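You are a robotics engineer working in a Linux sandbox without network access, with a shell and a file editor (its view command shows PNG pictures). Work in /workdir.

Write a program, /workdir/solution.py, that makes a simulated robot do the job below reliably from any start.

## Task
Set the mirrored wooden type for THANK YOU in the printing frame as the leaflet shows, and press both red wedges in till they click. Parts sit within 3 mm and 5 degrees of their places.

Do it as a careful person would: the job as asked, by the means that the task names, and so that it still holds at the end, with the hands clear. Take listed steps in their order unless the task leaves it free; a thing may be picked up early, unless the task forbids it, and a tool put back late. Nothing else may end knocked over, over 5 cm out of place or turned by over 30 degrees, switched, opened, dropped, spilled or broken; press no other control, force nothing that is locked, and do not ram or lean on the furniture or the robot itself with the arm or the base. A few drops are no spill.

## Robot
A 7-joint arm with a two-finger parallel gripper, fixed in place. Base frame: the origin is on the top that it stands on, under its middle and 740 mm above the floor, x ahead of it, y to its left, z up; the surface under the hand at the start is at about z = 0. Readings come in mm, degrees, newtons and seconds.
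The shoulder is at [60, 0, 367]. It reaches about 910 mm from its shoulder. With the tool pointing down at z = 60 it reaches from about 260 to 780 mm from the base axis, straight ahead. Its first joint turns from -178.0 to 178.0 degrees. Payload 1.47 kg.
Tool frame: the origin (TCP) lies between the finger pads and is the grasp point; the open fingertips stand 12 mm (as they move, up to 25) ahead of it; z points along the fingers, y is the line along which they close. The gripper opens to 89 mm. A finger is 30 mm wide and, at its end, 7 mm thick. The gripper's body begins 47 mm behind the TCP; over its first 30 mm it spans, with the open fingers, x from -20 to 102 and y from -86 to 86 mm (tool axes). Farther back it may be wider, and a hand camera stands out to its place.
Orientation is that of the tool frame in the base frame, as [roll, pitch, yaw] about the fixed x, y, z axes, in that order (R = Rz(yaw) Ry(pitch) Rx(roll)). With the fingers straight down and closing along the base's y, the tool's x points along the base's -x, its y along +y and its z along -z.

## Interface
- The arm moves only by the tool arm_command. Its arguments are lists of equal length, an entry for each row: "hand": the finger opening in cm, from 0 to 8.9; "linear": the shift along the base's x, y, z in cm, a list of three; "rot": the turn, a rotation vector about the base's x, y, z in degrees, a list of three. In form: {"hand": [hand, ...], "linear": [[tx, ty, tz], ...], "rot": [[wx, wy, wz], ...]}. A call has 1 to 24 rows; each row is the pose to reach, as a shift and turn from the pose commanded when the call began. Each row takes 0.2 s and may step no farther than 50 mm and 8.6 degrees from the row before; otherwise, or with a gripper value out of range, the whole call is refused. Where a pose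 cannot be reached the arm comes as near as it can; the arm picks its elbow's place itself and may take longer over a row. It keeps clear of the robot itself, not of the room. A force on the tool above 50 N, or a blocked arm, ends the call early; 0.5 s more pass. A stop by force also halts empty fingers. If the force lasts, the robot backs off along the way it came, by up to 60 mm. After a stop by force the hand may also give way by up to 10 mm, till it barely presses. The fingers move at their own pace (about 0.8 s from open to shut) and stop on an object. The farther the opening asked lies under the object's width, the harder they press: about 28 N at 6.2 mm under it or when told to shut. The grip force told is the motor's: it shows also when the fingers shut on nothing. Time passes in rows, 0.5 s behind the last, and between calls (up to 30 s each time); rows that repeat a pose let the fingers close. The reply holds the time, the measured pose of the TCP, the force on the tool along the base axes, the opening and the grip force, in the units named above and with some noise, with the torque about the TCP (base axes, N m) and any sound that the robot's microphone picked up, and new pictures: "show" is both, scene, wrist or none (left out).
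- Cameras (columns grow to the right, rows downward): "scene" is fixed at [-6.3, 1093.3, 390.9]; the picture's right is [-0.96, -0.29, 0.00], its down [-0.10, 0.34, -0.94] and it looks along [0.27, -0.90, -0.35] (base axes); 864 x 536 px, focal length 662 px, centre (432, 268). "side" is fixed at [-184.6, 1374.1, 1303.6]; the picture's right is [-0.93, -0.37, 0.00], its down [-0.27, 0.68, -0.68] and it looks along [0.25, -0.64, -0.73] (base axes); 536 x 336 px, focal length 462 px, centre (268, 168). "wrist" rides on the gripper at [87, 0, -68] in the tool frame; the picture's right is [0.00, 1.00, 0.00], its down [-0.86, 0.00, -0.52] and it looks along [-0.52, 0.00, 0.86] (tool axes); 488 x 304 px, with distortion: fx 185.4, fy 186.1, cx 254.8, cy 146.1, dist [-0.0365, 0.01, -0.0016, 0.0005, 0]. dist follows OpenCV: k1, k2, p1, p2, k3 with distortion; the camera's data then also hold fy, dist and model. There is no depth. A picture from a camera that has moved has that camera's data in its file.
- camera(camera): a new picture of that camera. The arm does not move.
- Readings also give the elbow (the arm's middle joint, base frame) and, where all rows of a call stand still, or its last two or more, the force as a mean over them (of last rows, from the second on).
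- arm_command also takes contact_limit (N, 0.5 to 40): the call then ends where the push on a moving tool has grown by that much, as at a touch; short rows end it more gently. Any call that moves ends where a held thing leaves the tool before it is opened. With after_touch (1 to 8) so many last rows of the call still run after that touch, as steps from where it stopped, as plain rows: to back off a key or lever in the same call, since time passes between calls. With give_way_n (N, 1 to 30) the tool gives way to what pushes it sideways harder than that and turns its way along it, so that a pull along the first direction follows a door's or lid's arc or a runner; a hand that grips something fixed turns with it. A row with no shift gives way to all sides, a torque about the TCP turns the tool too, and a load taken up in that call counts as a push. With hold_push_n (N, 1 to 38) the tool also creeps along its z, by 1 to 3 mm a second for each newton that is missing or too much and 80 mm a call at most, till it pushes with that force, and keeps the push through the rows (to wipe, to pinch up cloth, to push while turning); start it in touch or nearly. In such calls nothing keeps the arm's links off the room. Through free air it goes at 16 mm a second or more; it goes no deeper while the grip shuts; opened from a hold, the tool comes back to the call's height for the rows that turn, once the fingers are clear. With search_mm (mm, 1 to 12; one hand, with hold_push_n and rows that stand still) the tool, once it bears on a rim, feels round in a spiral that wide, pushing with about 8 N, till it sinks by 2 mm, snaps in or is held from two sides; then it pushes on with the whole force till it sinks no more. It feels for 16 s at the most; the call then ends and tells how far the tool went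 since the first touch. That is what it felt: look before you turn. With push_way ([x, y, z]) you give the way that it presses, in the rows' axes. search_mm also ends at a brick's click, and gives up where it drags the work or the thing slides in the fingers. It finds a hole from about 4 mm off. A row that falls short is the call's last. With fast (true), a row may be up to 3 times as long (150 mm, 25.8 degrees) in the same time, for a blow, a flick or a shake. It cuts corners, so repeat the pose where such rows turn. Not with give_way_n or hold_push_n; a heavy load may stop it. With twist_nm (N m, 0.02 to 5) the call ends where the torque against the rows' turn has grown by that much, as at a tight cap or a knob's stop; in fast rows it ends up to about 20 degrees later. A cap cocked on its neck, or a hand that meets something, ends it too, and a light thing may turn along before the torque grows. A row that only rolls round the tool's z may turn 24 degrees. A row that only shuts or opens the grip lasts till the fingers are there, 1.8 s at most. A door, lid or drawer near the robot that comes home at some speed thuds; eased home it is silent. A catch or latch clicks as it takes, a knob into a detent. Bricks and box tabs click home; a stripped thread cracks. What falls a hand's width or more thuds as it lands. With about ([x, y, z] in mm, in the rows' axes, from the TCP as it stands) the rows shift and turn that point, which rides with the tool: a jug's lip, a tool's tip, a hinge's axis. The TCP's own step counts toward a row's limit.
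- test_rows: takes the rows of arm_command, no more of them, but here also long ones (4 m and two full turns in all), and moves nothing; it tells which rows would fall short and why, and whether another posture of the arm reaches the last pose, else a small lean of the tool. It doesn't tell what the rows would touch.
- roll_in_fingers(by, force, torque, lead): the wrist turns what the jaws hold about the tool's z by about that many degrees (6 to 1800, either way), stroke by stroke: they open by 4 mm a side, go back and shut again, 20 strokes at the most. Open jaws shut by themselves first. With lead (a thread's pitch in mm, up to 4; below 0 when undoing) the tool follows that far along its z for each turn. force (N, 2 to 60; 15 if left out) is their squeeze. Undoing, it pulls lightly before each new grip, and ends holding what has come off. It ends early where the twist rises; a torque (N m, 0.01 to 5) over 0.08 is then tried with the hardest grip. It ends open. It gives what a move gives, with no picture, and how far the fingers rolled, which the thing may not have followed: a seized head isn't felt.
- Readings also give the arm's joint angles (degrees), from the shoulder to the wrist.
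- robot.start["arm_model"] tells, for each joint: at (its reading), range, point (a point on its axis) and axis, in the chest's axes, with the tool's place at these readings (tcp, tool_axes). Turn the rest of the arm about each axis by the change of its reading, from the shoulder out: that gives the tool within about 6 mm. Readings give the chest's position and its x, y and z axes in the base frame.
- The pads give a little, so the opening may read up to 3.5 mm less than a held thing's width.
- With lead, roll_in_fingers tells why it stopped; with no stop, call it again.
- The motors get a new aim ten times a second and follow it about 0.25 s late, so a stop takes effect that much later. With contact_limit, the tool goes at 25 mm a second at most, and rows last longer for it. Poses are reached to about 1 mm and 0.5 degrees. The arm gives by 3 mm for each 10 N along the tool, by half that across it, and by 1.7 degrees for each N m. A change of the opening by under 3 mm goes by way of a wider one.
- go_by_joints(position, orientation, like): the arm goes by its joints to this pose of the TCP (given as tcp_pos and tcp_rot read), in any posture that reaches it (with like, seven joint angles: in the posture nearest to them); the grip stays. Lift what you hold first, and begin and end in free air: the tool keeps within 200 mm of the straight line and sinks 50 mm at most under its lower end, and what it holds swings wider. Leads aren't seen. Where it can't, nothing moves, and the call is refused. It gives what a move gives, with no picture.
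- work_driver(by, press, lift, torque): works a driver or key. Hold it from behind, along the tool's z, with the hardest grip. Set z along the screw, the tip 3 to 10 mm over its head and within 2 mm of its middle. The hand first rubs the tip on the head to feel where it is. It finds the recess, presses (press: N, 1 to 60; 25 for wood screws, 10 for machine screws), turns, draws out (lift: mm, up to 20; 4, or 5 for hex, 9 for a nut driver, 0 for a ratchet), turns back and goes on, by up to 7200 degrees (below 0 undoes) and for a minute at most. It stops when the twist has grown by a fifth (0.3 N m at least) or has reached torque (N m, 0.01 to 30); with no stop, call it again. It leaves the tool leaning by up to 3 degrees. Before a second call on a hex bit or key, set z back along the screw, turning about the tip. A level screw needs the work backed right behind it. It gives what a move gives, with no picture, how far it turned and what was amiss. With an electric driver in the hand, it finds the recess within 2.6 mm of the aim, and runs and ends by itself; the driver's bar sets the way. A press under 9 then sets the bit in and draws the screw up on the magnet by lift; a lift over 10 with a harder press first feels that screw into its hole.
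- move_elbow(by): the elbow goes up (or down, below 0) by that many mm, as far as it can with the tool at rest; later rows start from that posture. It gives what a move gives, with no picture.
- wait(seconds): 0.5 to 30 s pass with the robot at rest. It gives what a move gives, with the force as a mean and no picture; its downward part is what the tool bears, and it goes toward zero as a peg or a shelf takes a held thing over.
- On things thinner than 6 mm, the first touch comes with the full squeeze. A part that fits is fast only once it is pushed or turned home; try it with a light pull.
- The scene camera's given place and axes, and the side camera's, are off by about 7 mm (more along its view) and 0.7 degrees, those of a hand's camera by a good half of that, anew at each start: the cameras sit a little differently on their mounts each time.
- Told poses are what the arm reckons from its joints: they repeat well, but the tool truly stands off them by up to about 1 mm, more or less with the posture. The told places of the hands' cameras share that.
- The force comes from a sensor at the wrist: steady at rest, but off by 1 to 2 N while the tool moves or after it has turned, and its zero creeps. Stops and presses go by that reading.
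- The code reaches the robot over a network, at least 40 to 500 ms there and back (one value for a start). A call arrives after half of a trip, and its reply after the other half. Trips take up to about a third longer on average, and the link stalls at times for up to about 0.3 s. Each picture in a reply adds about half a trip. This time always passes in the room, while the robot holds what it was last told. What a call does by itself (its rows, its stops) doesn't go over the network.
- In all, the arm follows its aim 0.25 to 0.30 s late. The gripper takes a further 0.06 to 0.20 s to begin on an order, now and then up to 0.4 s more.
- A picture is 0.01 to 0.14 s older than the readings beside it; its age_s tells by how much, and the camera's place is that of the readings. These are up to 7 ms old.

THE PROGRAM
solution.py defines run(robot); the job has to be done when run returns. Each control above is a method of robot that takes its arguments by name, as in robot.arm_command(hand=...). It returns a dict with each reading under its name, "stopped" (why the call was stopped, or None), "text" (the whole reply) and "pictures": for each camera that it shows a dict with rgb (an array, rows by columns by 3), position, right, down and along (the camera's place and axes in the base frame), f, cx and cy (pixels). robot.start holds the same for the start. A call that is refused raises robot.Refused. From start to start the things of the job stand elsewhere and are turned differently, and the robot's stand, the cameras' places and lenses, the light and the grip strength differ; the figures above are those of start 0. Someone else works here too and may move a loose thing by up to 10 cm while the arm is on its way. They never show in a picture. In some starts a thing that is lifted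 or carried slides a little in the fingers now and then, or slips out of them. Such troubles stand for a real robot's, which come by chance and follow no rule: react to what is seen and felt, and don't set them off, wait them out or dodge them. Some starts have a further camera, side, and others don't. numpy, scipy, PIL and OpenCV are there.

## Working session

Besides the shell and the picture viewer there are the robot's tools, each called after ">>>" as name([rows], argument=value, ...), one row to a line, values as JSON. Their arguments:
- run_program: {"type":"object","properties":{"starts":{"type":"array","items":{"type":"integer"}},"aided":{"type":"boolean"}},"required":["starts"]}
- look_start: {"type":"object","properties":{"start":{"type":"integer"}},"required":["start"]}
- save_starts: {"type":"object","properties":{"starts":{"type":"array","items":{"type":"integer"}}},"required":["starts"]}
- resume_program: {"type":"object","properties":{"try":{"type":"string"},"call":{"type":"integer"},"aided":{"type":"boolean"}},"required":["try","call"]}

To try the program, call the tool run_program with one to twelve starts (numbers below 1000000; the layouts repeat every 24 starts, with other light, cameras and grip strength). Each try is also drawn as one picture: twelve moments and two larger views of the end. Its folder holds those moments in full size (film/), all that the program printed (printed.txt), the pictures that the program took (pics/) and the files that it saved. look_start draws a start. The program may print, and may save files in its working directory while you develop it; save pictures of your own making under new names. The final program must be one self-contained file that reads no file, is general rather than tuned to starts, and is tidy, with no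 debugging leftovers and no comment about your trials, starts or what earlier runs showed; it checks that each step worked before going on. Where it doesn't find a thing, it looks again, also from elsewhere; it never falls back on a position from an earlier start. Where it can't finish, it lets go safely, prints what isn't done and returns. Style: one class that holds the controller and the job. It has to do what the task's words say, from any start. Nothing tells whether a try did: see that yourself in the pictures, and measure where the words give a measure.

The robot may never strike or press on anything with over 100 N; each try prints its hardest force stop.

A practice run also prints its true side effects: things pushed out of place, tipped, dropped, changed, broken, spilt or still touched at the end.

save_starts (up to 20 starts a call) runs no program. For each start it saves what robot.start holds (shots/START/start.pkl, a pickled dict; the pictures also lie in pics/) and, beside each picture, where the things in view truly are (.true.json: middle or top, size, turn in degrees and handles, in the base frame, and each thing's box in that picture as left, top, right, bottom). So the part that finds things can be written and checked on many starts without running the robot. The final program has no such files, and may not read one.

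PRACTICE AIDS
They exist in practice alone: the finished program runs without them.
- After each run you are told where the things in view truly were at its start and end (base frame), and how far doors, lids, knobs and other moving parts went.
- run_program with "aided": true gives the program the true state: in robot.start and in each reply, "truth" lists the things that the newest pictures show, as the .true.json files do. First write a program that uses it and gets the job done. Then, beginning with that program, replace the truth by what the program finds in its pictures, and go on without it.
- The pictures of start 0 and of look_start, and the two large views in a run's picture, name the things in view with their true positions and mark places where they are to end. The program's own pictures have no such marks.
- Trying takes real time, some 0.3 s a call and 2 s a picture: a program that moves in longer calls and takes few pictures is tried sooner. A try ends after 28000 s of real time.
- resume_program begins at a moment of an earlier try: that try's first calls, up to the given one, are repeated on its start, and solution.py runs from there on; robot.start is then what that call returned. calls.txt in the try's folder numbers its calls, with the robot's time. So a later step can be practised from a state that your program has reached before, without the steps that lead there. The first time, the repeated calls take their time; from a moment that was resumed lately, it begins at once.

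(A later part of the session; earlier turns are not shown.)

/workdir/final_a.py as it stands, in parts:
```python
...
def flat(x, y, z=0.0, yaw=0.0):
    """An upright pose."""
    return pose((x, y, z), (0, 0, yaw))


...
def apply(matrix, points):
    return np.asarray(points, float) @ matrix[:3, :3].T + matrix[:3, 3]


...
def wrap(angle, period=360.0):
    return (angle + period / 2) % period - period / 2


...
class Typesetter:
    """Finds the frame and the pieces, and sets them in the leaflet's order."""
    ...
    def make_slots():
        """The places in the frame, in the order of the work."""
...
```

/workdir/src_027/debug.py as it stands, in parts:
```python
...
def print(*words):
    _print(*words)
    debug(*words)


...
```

```bash
cd /workdir && ls runs/028_start1000 && sed -n 1010,1120p solution.py && grep -n "open(\|pickle\|truth\|imwrite\|import os" solution.py; python3 -c "import ast;ast.parse(open('solution.py').read());print('ok')"; tail -8 solution.py
```

```text
calls.txt
film
film.png
pics
printed.txt
solution.py
            stopped = reply["stopped"] or ("out of reach" if "out of reach" in reply["text"] else "")
            touched = "as much as was asked" in stopped
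            self.aim = part[-1]
            if touched:
                way = self.aim[:3, 3] - before[:3, 3]
                self.aim = pose(way * ((self.tool[:3, 3] - self.aim[:3, 3]) @ way) / (way @ way)) @ self.aim
            elif stopped:
                self.aim = self.tool
            if self.held is not None and (self.width < self.held.width - 5 or "left the tool" in stopped):
                self.held = None
                self.leads.append((before[:3, 3] + 2 * self.tool[:3, 3]) / 3)
                raise Setback("the piece slipped out of the fingers")
            if stopped and not touched:
                self.stuck = "reach" in stopped
                self.knocks += not self.stuck and "left the tool" not in stopped
                raise Setback(f"the arm was stopped ({stopped})")
            if touched:
                return True
        return False

    def move(self, goal, opening=None):
        """Goes straight to a tool pose, through free air."""
        self.glide(self.swing(self.aim, goal, 25), opening)

    def travel(self, goal, opening=None):
        """Goes to a tool pose round whatever is in the way."""
        path = self.route(goal, self.width if opening is None else opening)
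        if path is None:
            raise Setback("there is no free way for the hand")
        self.glide(path, opening)

    def glide(self, path, opening):
        if opening is not None:
            self.opening = opening
        self.follow(path + path[-1:])
        # In free air the readings tell how far the reckoned aim has drifted from the robot's own.
        error = inv(self.aim) @ self.tool
        self.aim = self.aim @ pose(0.3 * error[:3, 3], 0.3 * turn_of(error))

    def feel(self, goal, limit, step):
        """Goes to a tool pose in short steps; tells whether a touch stopped it."""
        return self.follow(self.swing(self.aim, goal, step), contact_limit=limit)

    def set_fingers(self, opening):
        self.opening = max(opening, 0)
        self.follow([self.aim] * 2)

    def straighten_arm(self):
        """Brings the elbow upright, high over the table, if the arm is stuck or has strayed from that posture."""
        upper_arm, forearm, wrist = self.joints[2::2]
        strayed = max(abs(upper_arm), abs(forearm), abs(wrist - twist_of(self.tool)), abs(wrist) - 130) > 40
        if not (self.stuck or strayed and tilt_of(self.tool) > 168):
            return
        radius, bearing = polar(self.frame[:3, 3])
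        twist = np.clip(twist_of(self.aim), -140, 140)
        above = downward(*from_polar(np.clip(radius, 380, 520), bearing, 370), bearing - twist)
        with suppress(Setback):
            self.travel(above)
        with suppress(Setback):
            self.travel(raised(self.aim, max(300 - self.aim[2, 3], 0)))
        if self.tool[2, 3] < 150:
            raise Setback("the hand cannot be lifted")
        with suppress(self.robot.Refused):
            self.note(self.robot.go_by_joints(position=above[:3, 3].tolist(),
                                              orientation=[180.0, 0.0, float(wrap(bearing - twist))],
                                              like=[float(bearing), 0, 0, 120, 0, 60, float(twist)]))
        self.aim, self.stuck = self.tool, False
    # ------------------------------------------------------------------ pictures

    def read_picture(self, picture, on_hand):
        """Balances a picture's colours on the green table and sorts its pixels by colour."""
        rgb = picture["rgb"].astype(np.float32)
        soft = cv2.blur(rgb, (5, 5))[::2, ::2].reshape(-1, 3)
        r, g, b = soft.T
        table = (g > r) & (g - (r + b) / 2 > 0.06 * g) & (g > 45)
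        if table.sum() > 300:
            self.tint = np.median(soft[table], axis=0)
        rgb *= (CLOTH_RGB / self.tint).astype(np.float32)
        r, g, b = np.moveaxis(cv2.GaussianBlur(rgb, (0, 0), 0.6), 2, 0)
        total = r + g + b + 25
        warm, rosy, leafy = (r - b) / total, (r - g) / total, (2 * g - r - b) / total
        red = (rosy > 0.21) & (leafy < -0.12)
        glaring = picture["rgb"][..., 0] > 245
        wood = np.where(glaring, warm > 0.06, (warm > 0.115) & (rosy > 0.02)) & ~red & (leafy > -0.1)
        cloth = (leafy > 0.055) & (rosy < -0.015) & (total > 135) & ~wood
        plain = ~(red | wood | cloth)
        axes = np.stack([picture["right"], picture["down"], picture["along"]], 1)
        u, _, vt = np.linalg.svd(axes)
        told = pose(picture["position"])
        told[:3, :3] = u @ vt
        view = Record(
            told=told, on_hand=on_hand, tool=self.tool, shape=r.shape,
            focal=np.array([picture["f"], picture.get("fy", picture["f"])]),
            centre=np.array([picture["cx"], picture["cy"]]),
            dist=np.array(picture.get("dist", np.zeros(5)), float), opening=self.width,
            colour=dict(red=red, wood=wood, cloth=cloth, forme=plain | wood, paper=plain & (total > 330)),
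            # Each of these steps up by about one or more on entering what it names.
            signal=dict(wood=5 * np.clip(warm, 0, 0.25) * ~red, red=(r - 1.7 * g + 0.8 * b) / 55,
                        light=1.3 * np.log(g + b + 15),
                        ink=-r / cv2.dilate(r, np.ones((9, 9))).clip(30) * 1.6,
                        off_cloth=-np.clip(2 * g - r - b, 0, 70) / 40))
        view.hidden = self.hand_mask(view)
        return view

    def camera(self, view):
        return view.told @ self.mount if view.on_hand else view.told

    def project(self, view, points):
        """Pixels of points in the base frame; those behind the camera land far outside."""
        local = apply(inv(self.camera(view)), points)
        depth = np.maximum(local[..., 2], 0.25 * norm(local[..., :2], axis=-1) + 1e-6)
ok
        poses, shares = (np.array(column) for column in zip(*fits))
        qualities = rate((poses @ middle)[:, :3, 3], poses[:, :3, :3])[1]
        scores = shares + 0.5 * qualities
        return poses[scores.argmax()], scores.max()


def run(robot):
    Typesetter(robot).run()
```

```bash
cd /workdir && md5sum solution.py runs/028_start1000/solution.py
```

```text
089654152ba660e0a8b3951dd4e085e7  solution.py
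089654152ba660e0a8b3951dd4e085e7  runs/028_start1000/solution.py
```

>>> run_program(starts=[1012,1013,1014,1015,1016,1017,1018,1019,1020,1021,1022,1023])

```text
start 1012: the program ran to its end; ended at 473 s after 265 calls; force stops 0; side effects: none; picture: runs/029_start1012/film.png
truly, at the start (base frame, mm): letter t block middle [411.0, 384.0, 12.0], turned 160.0 degrees; letter h block middle [515.0, 109.0, 12.0], turned -52.0 degrees; letter a block middle [441.0, 540.0, 12.0], turned 101.0 degrees; letter n block middle [451.0, 73.0, 12.0], turned 148.0 degrees; letter k block middle [624.0, 369.0, 12.0], turned 174.0 degrees; letter y block middle [413.0, 18.0, 12.0], turned 9.0 degrees; letter o block middle [795.0, 290.0, 12.0], turned 89.0 degrees; letter u block middle [556.0, 151.0, 12.0], turned -128.0 degrees; diamond block middle [334.0, -98.0, 12.0], turned -76.0 degrees; locking wedge middle [583.0, 314.0, 11.0], turned 64.0 degrees; locking wedge middle [312.0, 140.0, 11.0], turned -123.0 degrees; printing frame middle [442.0, 237.0, 9.0], turned -135.0 degrees; letter l block middle [223.0, 11.0, 12.0], turned -129.0 degrees
truly, at the end (base frame, mm): letter t block middle [412.0, 160.0, 20.0], turned -135.0 degrees; letter h block middle [434.0, 182.0, 20.0], turned -135.0 degrees; letter a block middle [458.0, 206.0, 20.0], turned -135.0 degrees; letter n block middle [482.0, 230.0, 20.0], turned -135.0 degrees; letter k block middle [506.0, 254.0, 20.0], turned -135.0 degrees; letter y block middle [366.0, 208.0, 20.0], turned -135.0 degrees; letter o block middle [391.0, 233.0, 20.0], turned 45.0 degrees; letter u block middle [414.0, 257.0, 20.0], turned -135.0 degrees; diamond block middle [448.0, 290.0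, 20.0], turned 45.0 degrees; locking wedge middle [477.0, 319.0, 19.0], turned 45.0 degrees; locking wedge middle [524.0, 271.0, 19.0], turned -136.0 degrees; printing frame middle [442.0, 237.0, 9.0], turned -135.0 degrees; printing leaflet middle [682.0, 13.0, 133.0], turned -138.0 degrees; letter e block middle [667.0, 457.0, 12.0], turned -139.0 degrees; letter l block middle [223.0, 11.0, 12.0], turned -129.0 degrees
N: the piece slipped out of the fingers.
THANK YOU is set and both wedges have clicked.

start 1013: the program ran to its end; ended at 332 s after 216 calls; force stops 0; side effects: none; picture: runs/029_start1013/film.png
truly, at the start (base frame, mm): letter t block middle [466.0, -36.0, 12.0], turned 165.0 degrees; letter h block middle [530.0, -5.0, 12.0], turned -9.0 degrees; letter a block middle [734.0, 203.0, 12.0], turned 67.0 degrees; letter n block middle [458.0, -138.0, 12.0], turned -133.0 degrees; letter k block middle [620.0, 43.0, 12.0], turned 47.0 degrees; letter y block middle [397.0, -186.0, 12.0], turned 163.0 degrees; letter o block middle [393.0, 236.0, 12.0], turned -71.0 degrees; letter u block middle [567.0, 79.0, 12.0], turned 139.0 degrees; diamond block middle [276.0, -197.0, 12.0], turned 36.0 degrees; locking wedge middle [281.0, -87.0, 11.0], turned 135.0 degrees; locking wedge middle [263.0, -312.0, 11.0], turned 66.0 degrees; printing leaflet middle [597.0, -227.0, 133.0], turned -140.0 degrees; letter l block middle [152.0, -202.0, 12.0], turned -129.0 degrees; printing frame middle [371.0, 25.0, 9.0], turned -135.0 degrees
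truly, at the end (base frame, mm): letter t block middle [341.0, -53.0, 20.0], turned -135.0 degrees; letter h block middle [364.0, -31.0, 20.0], turned 45.0 degrees; letter a block middle [387.0, -7.0, 20.0], turned -135.0 degrees; letter n block middle [411.0, 18.0, 20.0], turned 45.0 degrees; letter k block middle [435.0, 41.0, 20.0], turned -135.0 degrees; letter y block middle [295.0, -4.0, 20.0], turned -135.0 degrees; letter o block middle [320.0, 20.0, 20.0], turned -135.0 degrees; letter u block middle [343.0, 44.0, 20.0], turned -135.0 degrees; diamond block middle [377.0, 78.0, 20.0], turned 45.0 degrees; locking wedge middle [453.0, 59.0, 19.0], turned -135.0 degrees; locking wedge middle [405.0, 107.0, 19.0], turned -135.0 degrees; printing frame middle [371.0, 25.0, 9.0], turned -135.0 degrees; printing leaflet middle [597.0, -227.0, 133.0], turned -140.0 degrees; letter e block middle [596.0, 245.0, 12.0], turned -139.0 degrees; letter l block middle [152.0, -202.0, 12.0], turned -129.0 degrees
THANK YOU is set and both wedges have clicked.

start 1014: the program ran to its end; ended at 382 s after 211 calls; force stops 0; side effects: none; picture: runs/029_start1014/film.png
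truly, at the start (base frame, mm): letter t block middle [142.0, 533.0, 12.0], turned 85.0 degrees; letter h block middle [323.0, 93.0, 12.0], turned 162.0 degrees; letter a block middle [300.0, 564.0, 12.0], turned 65.0 degrees; letter n block middle [313.0, 165.0, 12.0], turned 148.0 degrees; letter k block middle [409.0, 590.0, 12.0], turned 157.0 degrees; letter y block middle [434.0, 218.0, 12.0], turned 30.0 degrees; letter o block middle [287.0, 499.0, 12.0], turned -88.0 degrees; letter u block middle [457.0, 480.0, 12.0], turned 122.0 degrees; diamond block middle [338.0, 6.0, 12.0], turned 43.0 degrees; locking wedge middle [354.0, 459.0, 11.0], turned 169.0 degrees; locking wedge middle [389.0, 384.0, 11.0], turned 44.0 degrees; printing frame middle [245.0, 330.0, 9.0], turned -90.0 degrees; letter e block middle [248.0, 645.0, 12.0], turned -94.0 degrees; printing leaflet middle [605.0, 284.0, 133.0], turned -89.0 degrees
truly, at the end (base frame, mm): letter t block middle [279.0, 254.0, 20.0], turned -90.0 degrees; letter h block middle [279.0, 286.0, 20.0], turned -90.0 degrees; letter a block middle [278.0, 319.0, 20.0], turned -90.0 degrees; letter n block middle [279.0, 354.0, 20.0], turned -90.0 degrees; letter k block middle [279.0, 387.0, 20.0], turned -90.0 degrees; letter y block middle [212.0, 256.0, 20.0], turned -90.0 degrees; letter o block middle [212.0, 291.0, 20.0], turned -90.0 degrees; letter u block middle [212.0, 324.0, 20.0], turned -90.0 degrees; diamond block middle [212.0, 371.0, 20.0], turned 90.0 degrees; locking wedge middle [279.0, 412.0, 19.0], turned 90.0 degrees; locking wedge middle [212.0, 412.0, 19.0], turned 91.0 degrees; printing frame middle [245.0, 330.0, 9.0], turned -90.0 degrees; letter e block middle [248.0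, 645.0, 12.0], turned -94.0 degrees; printing leaflet middle [605.0, 284.0, 133.0], turned -89.0 degrees; letter l block middle [250.0, 15.0, 12.0], turned -84.0 degrees
THANK YOU is set and both wedges have clicked.

start 1015: the program ran to its end; ended at 430 s after 268 calls; force stops 0; side effects: none; picture: runs/029_start1015/film.png
truly, at the start (base frame, mm): letter t block middle [258.0, 511.0, 12.0], turned -87.0 degrees; letter h block middle [178.0, 82.0, 12.0], turned -141.0 degrees; letter a block middle [63.0, 466.0, 12.0], turned 35.0 degrees; letter n block middle [342.0, 132.0, 12.0], turned -89.0 degrees; letter k block middle [523.0, 617.0, 12.0], turned 167.0 degrees; letter y block middle [265.0, 44.0, 12.0], turned 25.0 degrees; letter o block middle [299.0, 438.0, 12.0], turned 157.0 degrees; letter u block middle [129.0, 297.0, 12.0], turned 178.0 degrees; diamond block middle [458.0, 33.0, 12.0], turned 22.0 degrees; locking wedge middle [407.0, 310.0, 11.0], turned 118.0 degrees; locking wedge middle [333.0, 546.0, 11.0], turned -22.0 degrees; printing frame middle [245.0, 280.0, 9.0], turned -90.0 degrees; letter e block middle [248.0, 595.0, 12.0], turned -94.0 degrees; printing leaflet middle [578.0, 347.0, 133.0], turned -88.0 degrees
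truly, at the end (base frame, mm): letter t block middle [278.0, 204.0, 20.0], turned -90.0 degrees; letter h block middle [278.0, 236.0, 20.0], turned -90.0 degrees; letter a block middle [278.0, 269.0, 20.0], turned -90.0 degrees; letter n block middle [278.0, 304.0, 20.0], turned -90.0 degrees; letter k block middle [278.0, 337.0, 20.0], turned -90.0 degrees; letter y block middle [212.0, 206.0, 20.0], turned -90.0 degrees; letter o block middle [212.0, 240.0, 20.0], turned -90.0 degrees; letter u block middle [212.0, 274.0, 20.0], turned -90.0 degrees; diamond block middle [212.0, 321.0, 20.0], turned 90.0 degrees; locking wedge middle [278.0, 362.0, 19.0], turned 90.0 degrees; locking wedge middle [211.0, 362.0, 19.0], turned -90.0 degrees; printing frame middle [245.0, 280.0, 9.0], turned -90.0 degrees; printing leaflet middle [578.0, 347.0, 133.0], turned -88.0 degrees; letter e block middle [248.0, 595.0, 12.0], turned -94.0 degrees; letter l block middle [250.0, -35.0, 12.0], turned -84.0 degrees
THANK YOU is set and both wedges have clicked.

start 1016: the program ran to its end; ended at 320 s after 225 calls; force stops 0; side effects: none; picture: runs/029_start1016/film.png
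truly, at the start (base frame, mm): letter t block middle [282.0, 519.0, 12.0], turned 116.0 degrees; letter h block middle [298.0, 178.0, 12.0], turned -49.0 degrees; letter a block middle [205.0, 553.0, 12.0], turned 58.0 degrees; letter n block middle [-30.0, 337.0, 12.0], turned 66.0 degrees; letter k block middle [75.0, 613.0, 12.0], turned -63.0 degrees; letter y block middle [232.0, 293.0, 12.0], turned 153.0 degrees; letter o block middle [230.0, 726.0, 12.0], turned -72.0 degrees; letter u block middle [216.0, 640.0, 12.0], turned 9.0 degrees; diamond block middle [246.0, 447.0, 12.0], turned 12.0 degrees; locking wedge middle [281.0, 364.0, 11.0], turned -172.0 degrees; locking wedge middle [162.0, 626.0, 11.0], turned 51.0 degrees; printing leaflet middle [443.0, 499.0, 133.0], turned -92.0 degrees; printing frame middle [95.0, 430.0, 9.0], turned -90.0 degrees; letter l block middle [100.0, 115.0, 12.0], turned -84.0 degrees
truly, at the end (base frame, mm): letter t block middle [129.0, 354.0, 20.0], turned -90.0 degrees; letter h block middle [129.0, 386.0, 20.0], turned -90.0 degrees; letter a block middle [129.0, 419.0, 20.0], turned -90.0 degrees; letter n block middle [129.0, 454.0, 20.0], turned 90.0 degrees; letter k block middle [129.0, 487.0, 20.0], turned -90.0 degrees; letter y block middle [62.0, 356.0, 20.0], turned -90.0 degrees; letter o block middle [61.0, 391.0, 20.0], turned -90.0 degrees; letter u block middle [62.0, 424.0, 20.0], turned -90.0 degrees; diamond block middle [62.0, 471.0, 20.0], turned 90.0 degrees; locking wedge middle [62.0, 512.0, 19.0], turned 90.0 degrees; locking wedge middle [129.0, 512.0, 19.0], turned 90.0 degrees; printing frame middle [95.0, 430.0, 9.0], turned -90.0 degrees; letter e block middle [98.0, 745.0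, 12.0], turned -94.0 degrees; printing leaflet middle [443.0, 499.0, 133.0], turned -92.0 degrees; letter l block middle [100.0, 115.0, 12.0], turned -84.0 degrees
THANK YOU is set and both wedges have clicked.

start 1017: the program ran to its end; ended at 477 s after 303 calls; force stops 0; side effects: none; picture: runs/029_start1017/film.png
truly, at the start (base frame, mm): letter t block middle [92.0, 722.0, 12.0], turned 1.0 degrees; letter h block middle [95.0, 372.0, 12.0], turned -176.0 degrees; letter a block middle [180.0, 770.0, 12.0], turned 160.0 degrees; letter n block middle [24.0, 350.0, 12.0], turned -91.0 degrees; letter k block middle [222.0, 508.0, 12.0], turned 74.0 degrees; letter y block middle [319.0, 298.0, 12.0], turned -165.0 degrees; letter o block middle [285.0, 435.0, 12.0], turned 69.0 degrees; letter u block middle [274.0, 676.0, 12.0], turned -170.0 degrees; diamond block middle [136.0, 280.0, 12.0], turned 29.0 degrees; locking wedge middle [-28.0, 580.0, 11.0], turned -154.0 degrees; locking wedge middle [-15.0, 661.0, 11.0], turned -82.0 degrees; letter l block middle [100.0, 215.0, 12.0], turned -84.0 degrees; printing leaflet middle [438.0, 561.0, 133.0], turned -85.0 degrees
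truly, at the end (base frame, mm): letter t block middle [128.0, 454.0, 20.0], turned -90.0 degrees; letter h block middle [128.0, 486.0, 20.0], turned -90.0 degrees; letter a block middle [128.0, 519.0, 20.0], turned -90.0 degrees; letter n block middle [128.0, 554.0, 20.0], turned -90.0 degrees; letter k block middle [128.0, 587.0, 20.0], turned -90.0 degrees; letter y block middle [62.0, 456.0, 20.0], turned -90.0 degrees; letter o block middle [61.0, 491.0, 20.0], turned 90.0 degrees; letter u block middle [62.0, 524.0, 20.0], turned -90.0 degrees; diamond block middle [61.0, 571.0, 20.0], turned 90.0 degrees; locking wedge middle [61.0, 612.0, 19.0], turned -90.0 degrees; locking wedge middle [128.0, 612.0, 19.0], turned -90.0 degrees; printing frame middle [95.0, 530.0, 9.0], turned -90.0 degrees; printing leaflet middle [438.0, 561.0, 133.0], turned -85.0 degrees; letter e block middle [98.0, 845.0, 12.0], turned -94.0 degrees; letter l block middle [100.0, 215.0, 12.0], turned -84.0 degrees
H: the fingers did not close on the piece.
THANK YOU is set and both wedges have clicked.

start 1018: the program ran to its end; ended at 375 s after 225 calls; force stops 0; side effects: none; picture: runs/029_start1018/film.png
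truly, at the start (base frame, mm): letter t block middle [245.0, 575.0, 12.0], turned -131.0 degrees; letter h block middle [296.0, 242.0, 12.0], turned -164.0 degrees; letter a block middle [231.0, 641.0, 12.0], turned -155.0 degrees; letter n block middle [371.0, 366.0, 12.0], turned -167.0 degrees; letter k block middle [353.0, 615.0, 12.0], turned -19.0 degrees; letter y block middle [195.0, 212.0, 12.0], turned 46.0 degrees; letter o block middle [87.0, 628.0, 12.0], turned -52.0 degrees; letter u block middle [389.0, 687.0, 12.0], turned 48.0 degrees; diamond block middle [362.0, 458.0, 12.0], turned 114.0 degrees; locking wedge middle [411.0, 553.0, 11.0], turned -157.0 degrees; locking wedge middle [86.0, 430.0, 11.0], turned -149.0 degrees; printing frame middle [245.0, 430.0, 9.0], turned -90.0 degrees
truly, at the end (base frame, mm): letter t block middle [279.0, 354.0, 20.0], turned -90.0 degrees; letter h block middle [279.0, 386.0, 20.0], turned -90.0 degrees; letter a block middle [279.0, 419.0, 20.0], turned -90.0 degrees; letter n block middle [278.0, 454.0, 20.0], turned -90.0 degrees; letter k block middle [278.0, 487.0, 20.0], turned -90.0 degrees; letter y block middle [212.0, 356.0, 20.0], turned -90.0 degrees; letter o block middle [211.0, 391.0, 20.0], turned -90.0 degrees; letter u block middle [212.0, 424.0, 20.0], turned -90.0 degrees; diamond block middle [211.0, 471.0, 20.0], turned 90.0 degrees; locking wedge middle [212.0, 512.0, 19.0], turned 90.0 degrees; locking wedge middle [279.0, 512.0, 19.0], turned -90.0 degrees; printing frame middle [245.0, 430.0, 9.0], turned -90.0 degrees; printing leaflet middle [566.0, 427.0, 133.0], turned -90.0 degrees; letter e block middle [248.0, 745.0, 12.0], turned -94.0 degrees; letter l block middle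 [250.0, 115.0, 12.0], turned -84.0 degrees
THANK YOU is set and both wedges have clicked.

start 1019: the program ran to its end; ended at 389 s after 243 calls; force stops 0; side effects: none; picture: runs/029_start1019/film.png
truly, at the start (base frame, mm): letter t block middle [574.0, 209.0, 12.0], turned -179.0 degrees; letter h block middle [363.0, -301.0, 12.0], turned -78.0 degrees; letter a block middle [545.0, 375.0, 12.0], turned -76.0 degrees; letter n block middle [537.0, 22.0, 12.0], turned 169.0 degrees; letter k block middle [464.0, 283.0, 12.0], turned -135.0 degrees; letter y block middle [251.0, 121.0, 12.0], turned 100.0 degrees; letter o block middle [756.0, 283.0, 12.0], turned -159.0 degrees; letter u block middle [632.0, 387.0, 12.0], turned -94.0 degrees; diamond block middle [284.0, -60.0, 12.0], turned -113.0 degrees; locking wedge middle [691.0, 240.0, 11.0], turned 10.0 degrees; locking wedge middle [360.0, -132.0, 11.0], turned -165.0 degrees; printing frame middle [442.0, 95.0, 9.0], turned -135.0 degrees
truly, at the end (base frame, mm): letter t block middle [412.0, 18.0, 20.0], turned -135.0 degrees; letter h block middle [434.0, 41.0, 20.0], turned 45.0 degrees; letter a block middle [458.0, 64.0, 20.0], turned -135.0 degrees; letter n block middle [483.0, 88.0, 20.0], turned -135.0 degrees; letter k block middle [506.0, 112.0, 20.0], turned -135.0 degrees; letter y block middle [366.0, 67.0, 20.0], turned -135.0 degrees; letter o block middle [391.0, 91.0, 20.0], turned -135.0 degrees; letter u block middle [414.0, 115.0, 20.0], turned -135.0 degrees; diamond block middle [448.0, 148.0, 20.0], turned -135.0 degrees; locking wedge middle [477.0, 177.0, 19.0], turned 45.0 degrees; locking wedge middle [524.0, 130.0, 19.0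], turned -135.0 degrees; printing frame middle [442.0, 95.0, 9.0], turned -135.0 degrees; printing leaflet middle [722.0, -46.0, 133.0], turned -133.0 degrees; letter e block middle [667.0, 316.0, 12.0], turned -139.0 degrees; letter l block middle [223.0, -131.0, 12.0], turned -129.0 degrees
THANK YOU is set and both wedges have clicked.

start 1020: the program ran to its end; ended at 387 s after 277 calls; force stops 0; side effects: none; picture: runs/029_start1020/film.png
truly, at the start (base frame, mm): letter t block middle [546.0, -369.0, 12.0], turned 15.0 degrees; letter h block middle [314.0, -106.0, 12.0], turned -68.0 degrees; letter a block middle [640.0, -307.0, 12.0], turned 107.0 degrees; letter n block middle [383.0, -363.0, 12.0], turned 169.0 degrees; letter k block middle [847.0, -222.0, 12.0], turned 125.0 degrees; letter y block middle [217.0, -423.0, 12.0], turned -57.0 degrees; letter o block middle [577.0, -199.0, 12.0], turned -154.0 degrees; letter u block middle [615.0, -374.0, 12.0], turned -41.0 degrees; diamond block middle [182.0, -327.0, 12.0], turned -132.0 degrees; locking wedge middle [262.0, -287.0, 11.0], turned 124.0 degrees; locking wedge middle [426.0, -421.0, 11.0], turned -172.0 degrees; printing frame middle [430.0, -245.0, 9.0], turned -180.0 degrees; printing leaflet middle [421.0, -580.0, 133.0], turned 179.0 degrees; letter e block middle [745.0, -248.0, 12.0], turned 176.0 degrees
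truly, at the end (base frame, mm): letter t block middle [354.0, -279.0, 20.0], turned 180.0 degrees; letter h block middle [386.0, -279.0, 20.0], turned 0.0 degrees; letter a block middle [419.0, -278.0, 20.0], turned 180.0 degrees; letter n block middle [454.0, -278.0, 20.0], turned 180.0 degrees; letter k block middle [487.0, -278.0, 20.0], turned 180.0 degrees; letter y block middle [356.0, -212.0, 20.0], turned -180.0 degrees; letter o block middle [391.0, -212.0, 20.0], turned -180.0 degrees; letter u block middle [424.0, -212.0, 20.0], turned -180.0 degrees; diamond block middle [472.0, -212.0, 20.0], turned 0.0 degrees; locking wedge middle [513.0, -278.0, 19.0], turned 180.0 degrees; locking wedge middle [513.0, -211.0, 19.0], turned 180.0 degrees; printing frame middle [430.0, -245.0, 9.0], turned 180.0 degrees; printing leaflet middle [421.0, -580.0, 133.0], turned 179.0 degrees; letter e block middle [745.0, -248.0, 12.0], turned 176.0 degrees; letter l block middle [115.0, -250.0, 12.0], turned -174.0 degrees
Y: the piece slipped out of the fingers.
Y: the piece slipped out of the fingers.
THANK YOU is set and both wedges have clicked.

start 1021: the program ran to its end; ended at 426 s after 273 calls; force stops 0; side effects: none; picture: runs/029_start1021/film.png
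truly, at the start (base frame, mm): letter t block middle [474.0, 324.0, 12.0], turned 6.0 degrees; letter h block middle [374.0, -45.0, 12.0], turned 8.0 degrees; letter a block middle [562.0, 172.0, 12.0], turned 94.0 degrees; letter n block middle [303.0, 3.0, 12.0], turned -16.0 degrees; letter k block middle [715.0, 227.0, 12.0], turned 167.0 degrees; letter y block middle [207.0, 275.0, 12.0], turned 27.0 degrees; letter o block middle [653.0, 188.0, 12.0], turned 165.0 degrees; letter u block middle [586.0, 320.0, 12.0], turned 47.0 degrees; diamond block middle [326.0, -146.0, 12.0], turned 88.0 degrees; locking wedge middle [522.0, 97.0, 11.0], turned 51.0 degrees; locking wedge middle [262.0, 210.0, 11.0], turned -30.0 degrees; printing frame middle [371.0, 166.0, 9.0], turned -135.0 degrees
truly, at the end (base frame, mm): letter t block middle [341.0, 89.0, 20.0], turned -135.0 degrees; letter h block middle [363.0, 111.0, 20.0], turned 45.0 degrees; letter a block middle [387.0, 135.0, 20.0], turned -135.0 degrees; letter n block middle [411.0, 159.0, 20.0], turned 45.0 degrees; letter k block middle [435.0, 183.0, 20.0], turned -135.0 degrees; letter y block middle [295.0, 138.0, 20.0], turned -135.0 degrees; letter o block middle [320.0, 162.0, 20.0], turned -135.0 degrees; letter u block middle [344.0, 186.0, 20.0], turned -135.0 degrees; diamond block middle [377.0, 219.0, 20.0], turned -135.0 degrees; locking wedge middle [406.0, 248.0, 19.0], turned 45.0 degrees; locking wedge middle [453.0, 201.0, 19.0], turned 45.0 degrees; printing frame middle [371.0, 166.0, 9.0], turned -135.0 degrees; letter e block middle [596.0, 387.0, 12.0], turned -139.0 degrees; printing leaflet middle [621.0, -56.0, 133.0], turned -137.0 degrees; letter l block middle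 [152.0, -60.0, 12.0], turned -129.0 degrees
wedge: the piece slipped out of the fingers.
THANK YOU is set and both wedges have clicked.

start 1022: the program ran to its end; ended at 417 s after 272 calls; force stops 0; side effects: none; picture: runs/029_start1022/film.png
truly, at the start (base frame, mm): letter t block middle [140.0, 565.0, 12.0], turned -14.0 degrees; letter h block middle [70.0, 500.0, 12.0], turned 172.0 degrees; letter a block middle [541.0, 480.0, 12.0], turned 136.0 degrees; letter n block middle [169.0, 126.0, 12.0], turned 134.0 degrees; letter k block middle [631.0, 459.0, 12.0], turned 129.0 degrees; letter y block middle [257.0, 210.0, 12.0], turned 87.0 degrees; letter o block middle [372.0, 505.0, 12.0], turned 172.0 degrees; letter u block middle [406.0, 640.0, 12.0], turned -32.0 degrees; diamond block middle [337.0, 238.0, 12.0], turned 100.0 degrees; locking wedge middle [332.0, 619.0, 11.0], turned 10.0 degrees; locking wedge middle [406.0, 363.0, 11.0], turned -163.0 degrees; printing leaflet middle [524.0, 192.0, 133.0], turned -136.0 degrees; printing frame middle [230.0, 378.0, 9.0], turned -135.0 degrees
truly, at the end (base frame, mm): letter t block middle [200.0, 301.0, 20.0], turned -135.0 degrees; letter h block middle [222.0, 323.0, 20.0], turned -135.0 degrees; letter a block middle [246.0, 347.0, 20.0], turned -135.0 degrees; letter n block middle [270.0, 371.0, 20.0], turned 45.0 degrees; letter k block middle [294.0, 395.0, 20.0], turned -135.0 degrees; letter y block middle [154.0, 349.0, 20.0], turned -135.0 degrees; letter o block middle [178.0, 374.0, 20.0], turned -135.0 degrees; letter u block middle [202.0, 398.0, 20.0], turned -135.0 degrees; diamond block middle [235.0, 431.0, 20.0], turned 45.0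 degrees; locking wedge middle [264.0, 460.0, 19.0], turned 45.0 degrees; locking wedge middle [312.0, 413.0, 19.0], turned -135.0 degrees; printing frame middle [230.0, 378.0, 9.0], turned -135.0 degrees; letter e block middle [455.0, 599.0, 12.0], turned -139.0 degrees; printing leaflet middle [524.0, 192.0, 133.0], turned -136.0 degrees; letter l block middle [11.0, 152.0, 12.0], turned -129.0 degrees
N: the arm was stopped (out of reach).
THANK YOU is set and both wedges have clicked.

start 1023: the program ran to its end; ended at 498 s after 286 calls; force stops 0; side effects: none; picture: runs/029_start1023/film.png
truly, at the start (base frame, mm): letter t block middle [472.0, 454.0, 12.0], turned -121.0 degrees; letter h block middle [530.0, 196.0, 12.0], turned -169.0 degrees; letter a block middle [601.0, 261.0, 12.0], turned -81.0 degrees; letter n block middle [394.0, 399.0, 12.0], turned 134.0 degrees; letter k block middle [642.0, 384.0, 12.0], turned 45.0 degrees; letter y block middle [317.0, 47.0, 12.0], turned -78.0 degrees; letter o block middle [568.0, 325.0, 12.0], turned 94.0 degrees; letter u block middle [687.0, 242.0, 12.0], turned 57.0 degrees; diamond block middle [243.0, 87.0, 12.0], turned -77.0 degrees; locking wedge middle [169.0, 58.0, 11.0], turned -155.0 degrees; locking wedge middle [415.0, 110.0, 11.0], turned -68.0 degrees; printing leaflet middle [526.0, -53.0, 133.0], turned -136.0 degrees; printing frame middle [371.0, 237.0, 9.0], turned -135.0 degrees; letter l block middle [152.0, 11.0, 12.0], turned -129.0 degrees
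truly, at the end (base frame, mm): letter t block middle [341.0, 160.0, 20.0], turned -135.0 degrees; letter h block middle [364.0, 182.0, 20.0], turned -135.0 degrees; letter a block middle [387.0, 205.0, 20.0], turned -135.0 degrees; letter n block middle [412.0, 230.0, 20.0], turned 45.0 degrees; letter k block middle [435.0, 254.0, 20.0], turned -135.0 degrees; letter y block middle [295.0, 208.0, 20.0], turned -135.0 degrees; letter o block middle [320.0, 233.0, 20.0], turned 45.0 degrees; letter u block middle [343.0, 256.0, 20.0], turned -135.0 degrees; diamond block middle [377.0, 290.0, 20.0], turned -135.0 degrees; locking wedge middle [406.0, 319.0, 19.0], turned -135.0 degrees; locking wedge middle [453.0, 271.0, 19.0], turned -135.0 degrees; printing frame middle [371.0, 237.0, 9.0], turned -135.0 degrees; printing leaflet middle [526.0, -53.0, 133.0], turned -136.0 degrees; letter e block middle [596.0, 457.0, 12.0], turned -139.0 degrees; letter l block middle [152.0, 11.0, 12.0], turned -129.0 degrees
THANK YOU is set and both wedges have clicked.
```

```bash
cd /workdir && cat > /tmp/chk.py <<'E'
import numpy as np
# frame; T H A N K Y O U D wedge wedge
R={
1012:"442 237 -135|412 160 -135|434 182 -135|458 206 -135|482 230 -135|506 254 -135|366 208 -135|391 233 45|414 257 -135|448 290 45|477 319 45|524 271 -136",
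1013:"371 25 -135|341 -53 -135|364 -31 45|387 -7 -135|411 18 45|435 41 -135|295 -4 -135|320 20 -135|343 44 -135|377 78 45|453 59 -135|405 107 -135",
1014:"245 330 -90|279 254 -90|279 286 -90|278 319 -90|279 354 -90|279 387 -90|212 256 -90|212 291 -90|212 324 -90|212 371 90|279 412 90|212 412 91",
1015:"245 280 -90|278 204 -90|278 236 -90|278 269 -90|278 304 -90|278 337 -90|212 206 -90|212 240 -90|212 274 -90|212 321 90|278 362 90|211 362 -90",
1016:"95 430 -90|129 354 -90|129 386 -90|129 419 -90|129 454 90|129 487 -90|62 356 -90|61 391 -90|62 424 -90|62 471 90|62 512 90|129 512 90",
1017:"95 530 -90|128 454 -90|128 486 -90|128 519 -90|128 554 -90|128 587 -90|62 456 -90|61 491 90|62 524 -90|61 571 90|61 612 -90|128 612 -90",
1018:"245 430 -90|279 354 -90|279 386 -90|279 419 -90|278 454 -90|278 487 -90|212 356 -90|211 391 -90|212 424 -90|211 471 90|212 512 90|279 512 -90",
1019:"442 95 -135|412 18 -135|434 41 45|458 64 -135|483 88 -135|506 112 -135|366 67 -135|391 91 -135|414 115 -135|448 148 -135|477 177 45|524 130 -135",
1020:"430 -245 180|354 -279 180|386 -279 0|419 -278 180|454 -278 180|487 -278 180|356 -212 -180|391 -212 -180|424 -212 -180|472 -212 0|513 -278 180|513 -211 180",
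1021:"371 166 -135|341 89 -135|363 111 45|387 135 -135|411 159 45|435 183 -135|295 138 -135|320 162 -135|344 186 -135|377 219 -135|406 248 45|453 201 45",
1022:"230 378 -135|200 301 -135|222 323 -135|246 347 -135|270 371 45|294 395 -135|154 349 -135|178 374 -135|202 398 -135|235 431 45|264 460 45|312 413 -135",
1023:"371 237 -135|341 160 -135|364 182 -135|387 205 -135|412 230 45|435 254 -135|295 208 -135|320 233 45|343 256 -135|377 290 -135|406 319 -135|453 271 -135"}
import solution as S
slots=S.Typesetter.make_slots()
for s,t in R.items():
    a=np.array([[float(v) for v in p.split()] for p in t.split("|")]); F=S.flat(a[0,0],a[0,1],0,a[0,2])
    d=[];e=[]
    for i,p in enumerate(a[1:]):
        q=S.apply(np.linalg.inv(F),(p[0],p[1],0)); c=[slots[i]] if i<9 else slots[9:]
        d.append(min(np.hypot(q[0]-k.x,q[1]-k.y) for k in c))
        e.append(abs(S.wrap(p[2]-a[0,2],180 if slots[i].kind in S.SYMMETRIC else 360)))
    print(s,round(max(d),1),max(e))
E
PYTHONPATH=. python3 /tmp/chk.py; md5sum solution.py
```

```text
089654152ba660e0a8b3951dd4e085e7  solution.pyTraceback (most recent call last):
  File "/tmp/chk.py", line 16, in <module>
    import solution as S
  File "/workdir/solution.py", line 12, in <module>
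    import cv2
ModuleNotFoundError: No module named 'cv2'
```

View /workdir/runs/029_start1022/film.png

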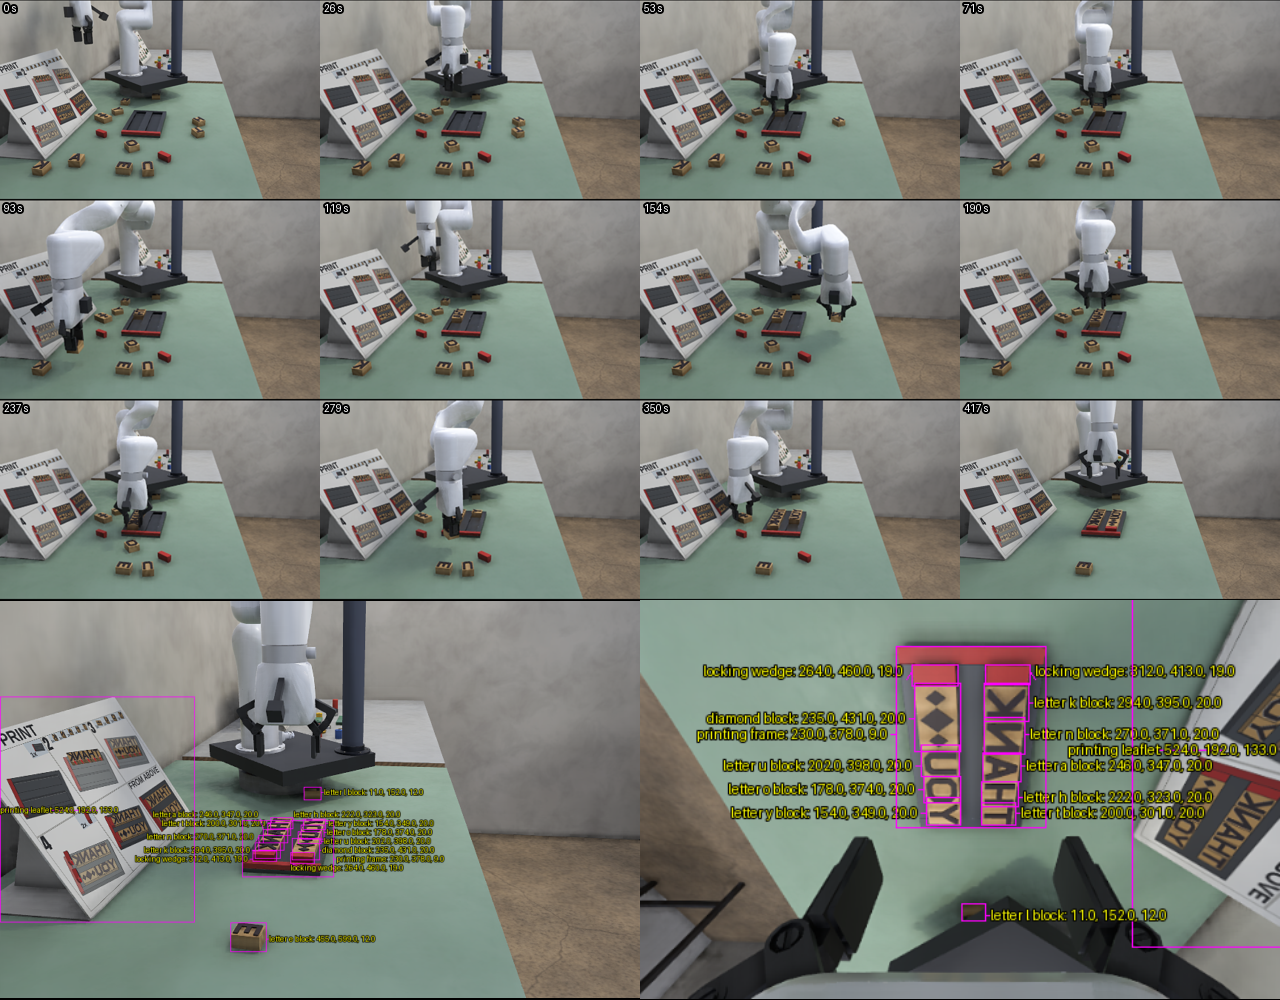

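```bash
cd /workdir && python3 - < /tmp/chk.py
```

```text
1012 0.7 1.0
1013 1.4 0.0
1014 1.5 1.0
1015 1.5 0.0
1016 1.5 0.0
1017 1.5 0.0
1018 1.5 0.0
1019 1.0 0.0
1020 1.1 0.0
1021 0.8 0.0
1022 1.5 0.0
1023 1.3 0.0
```

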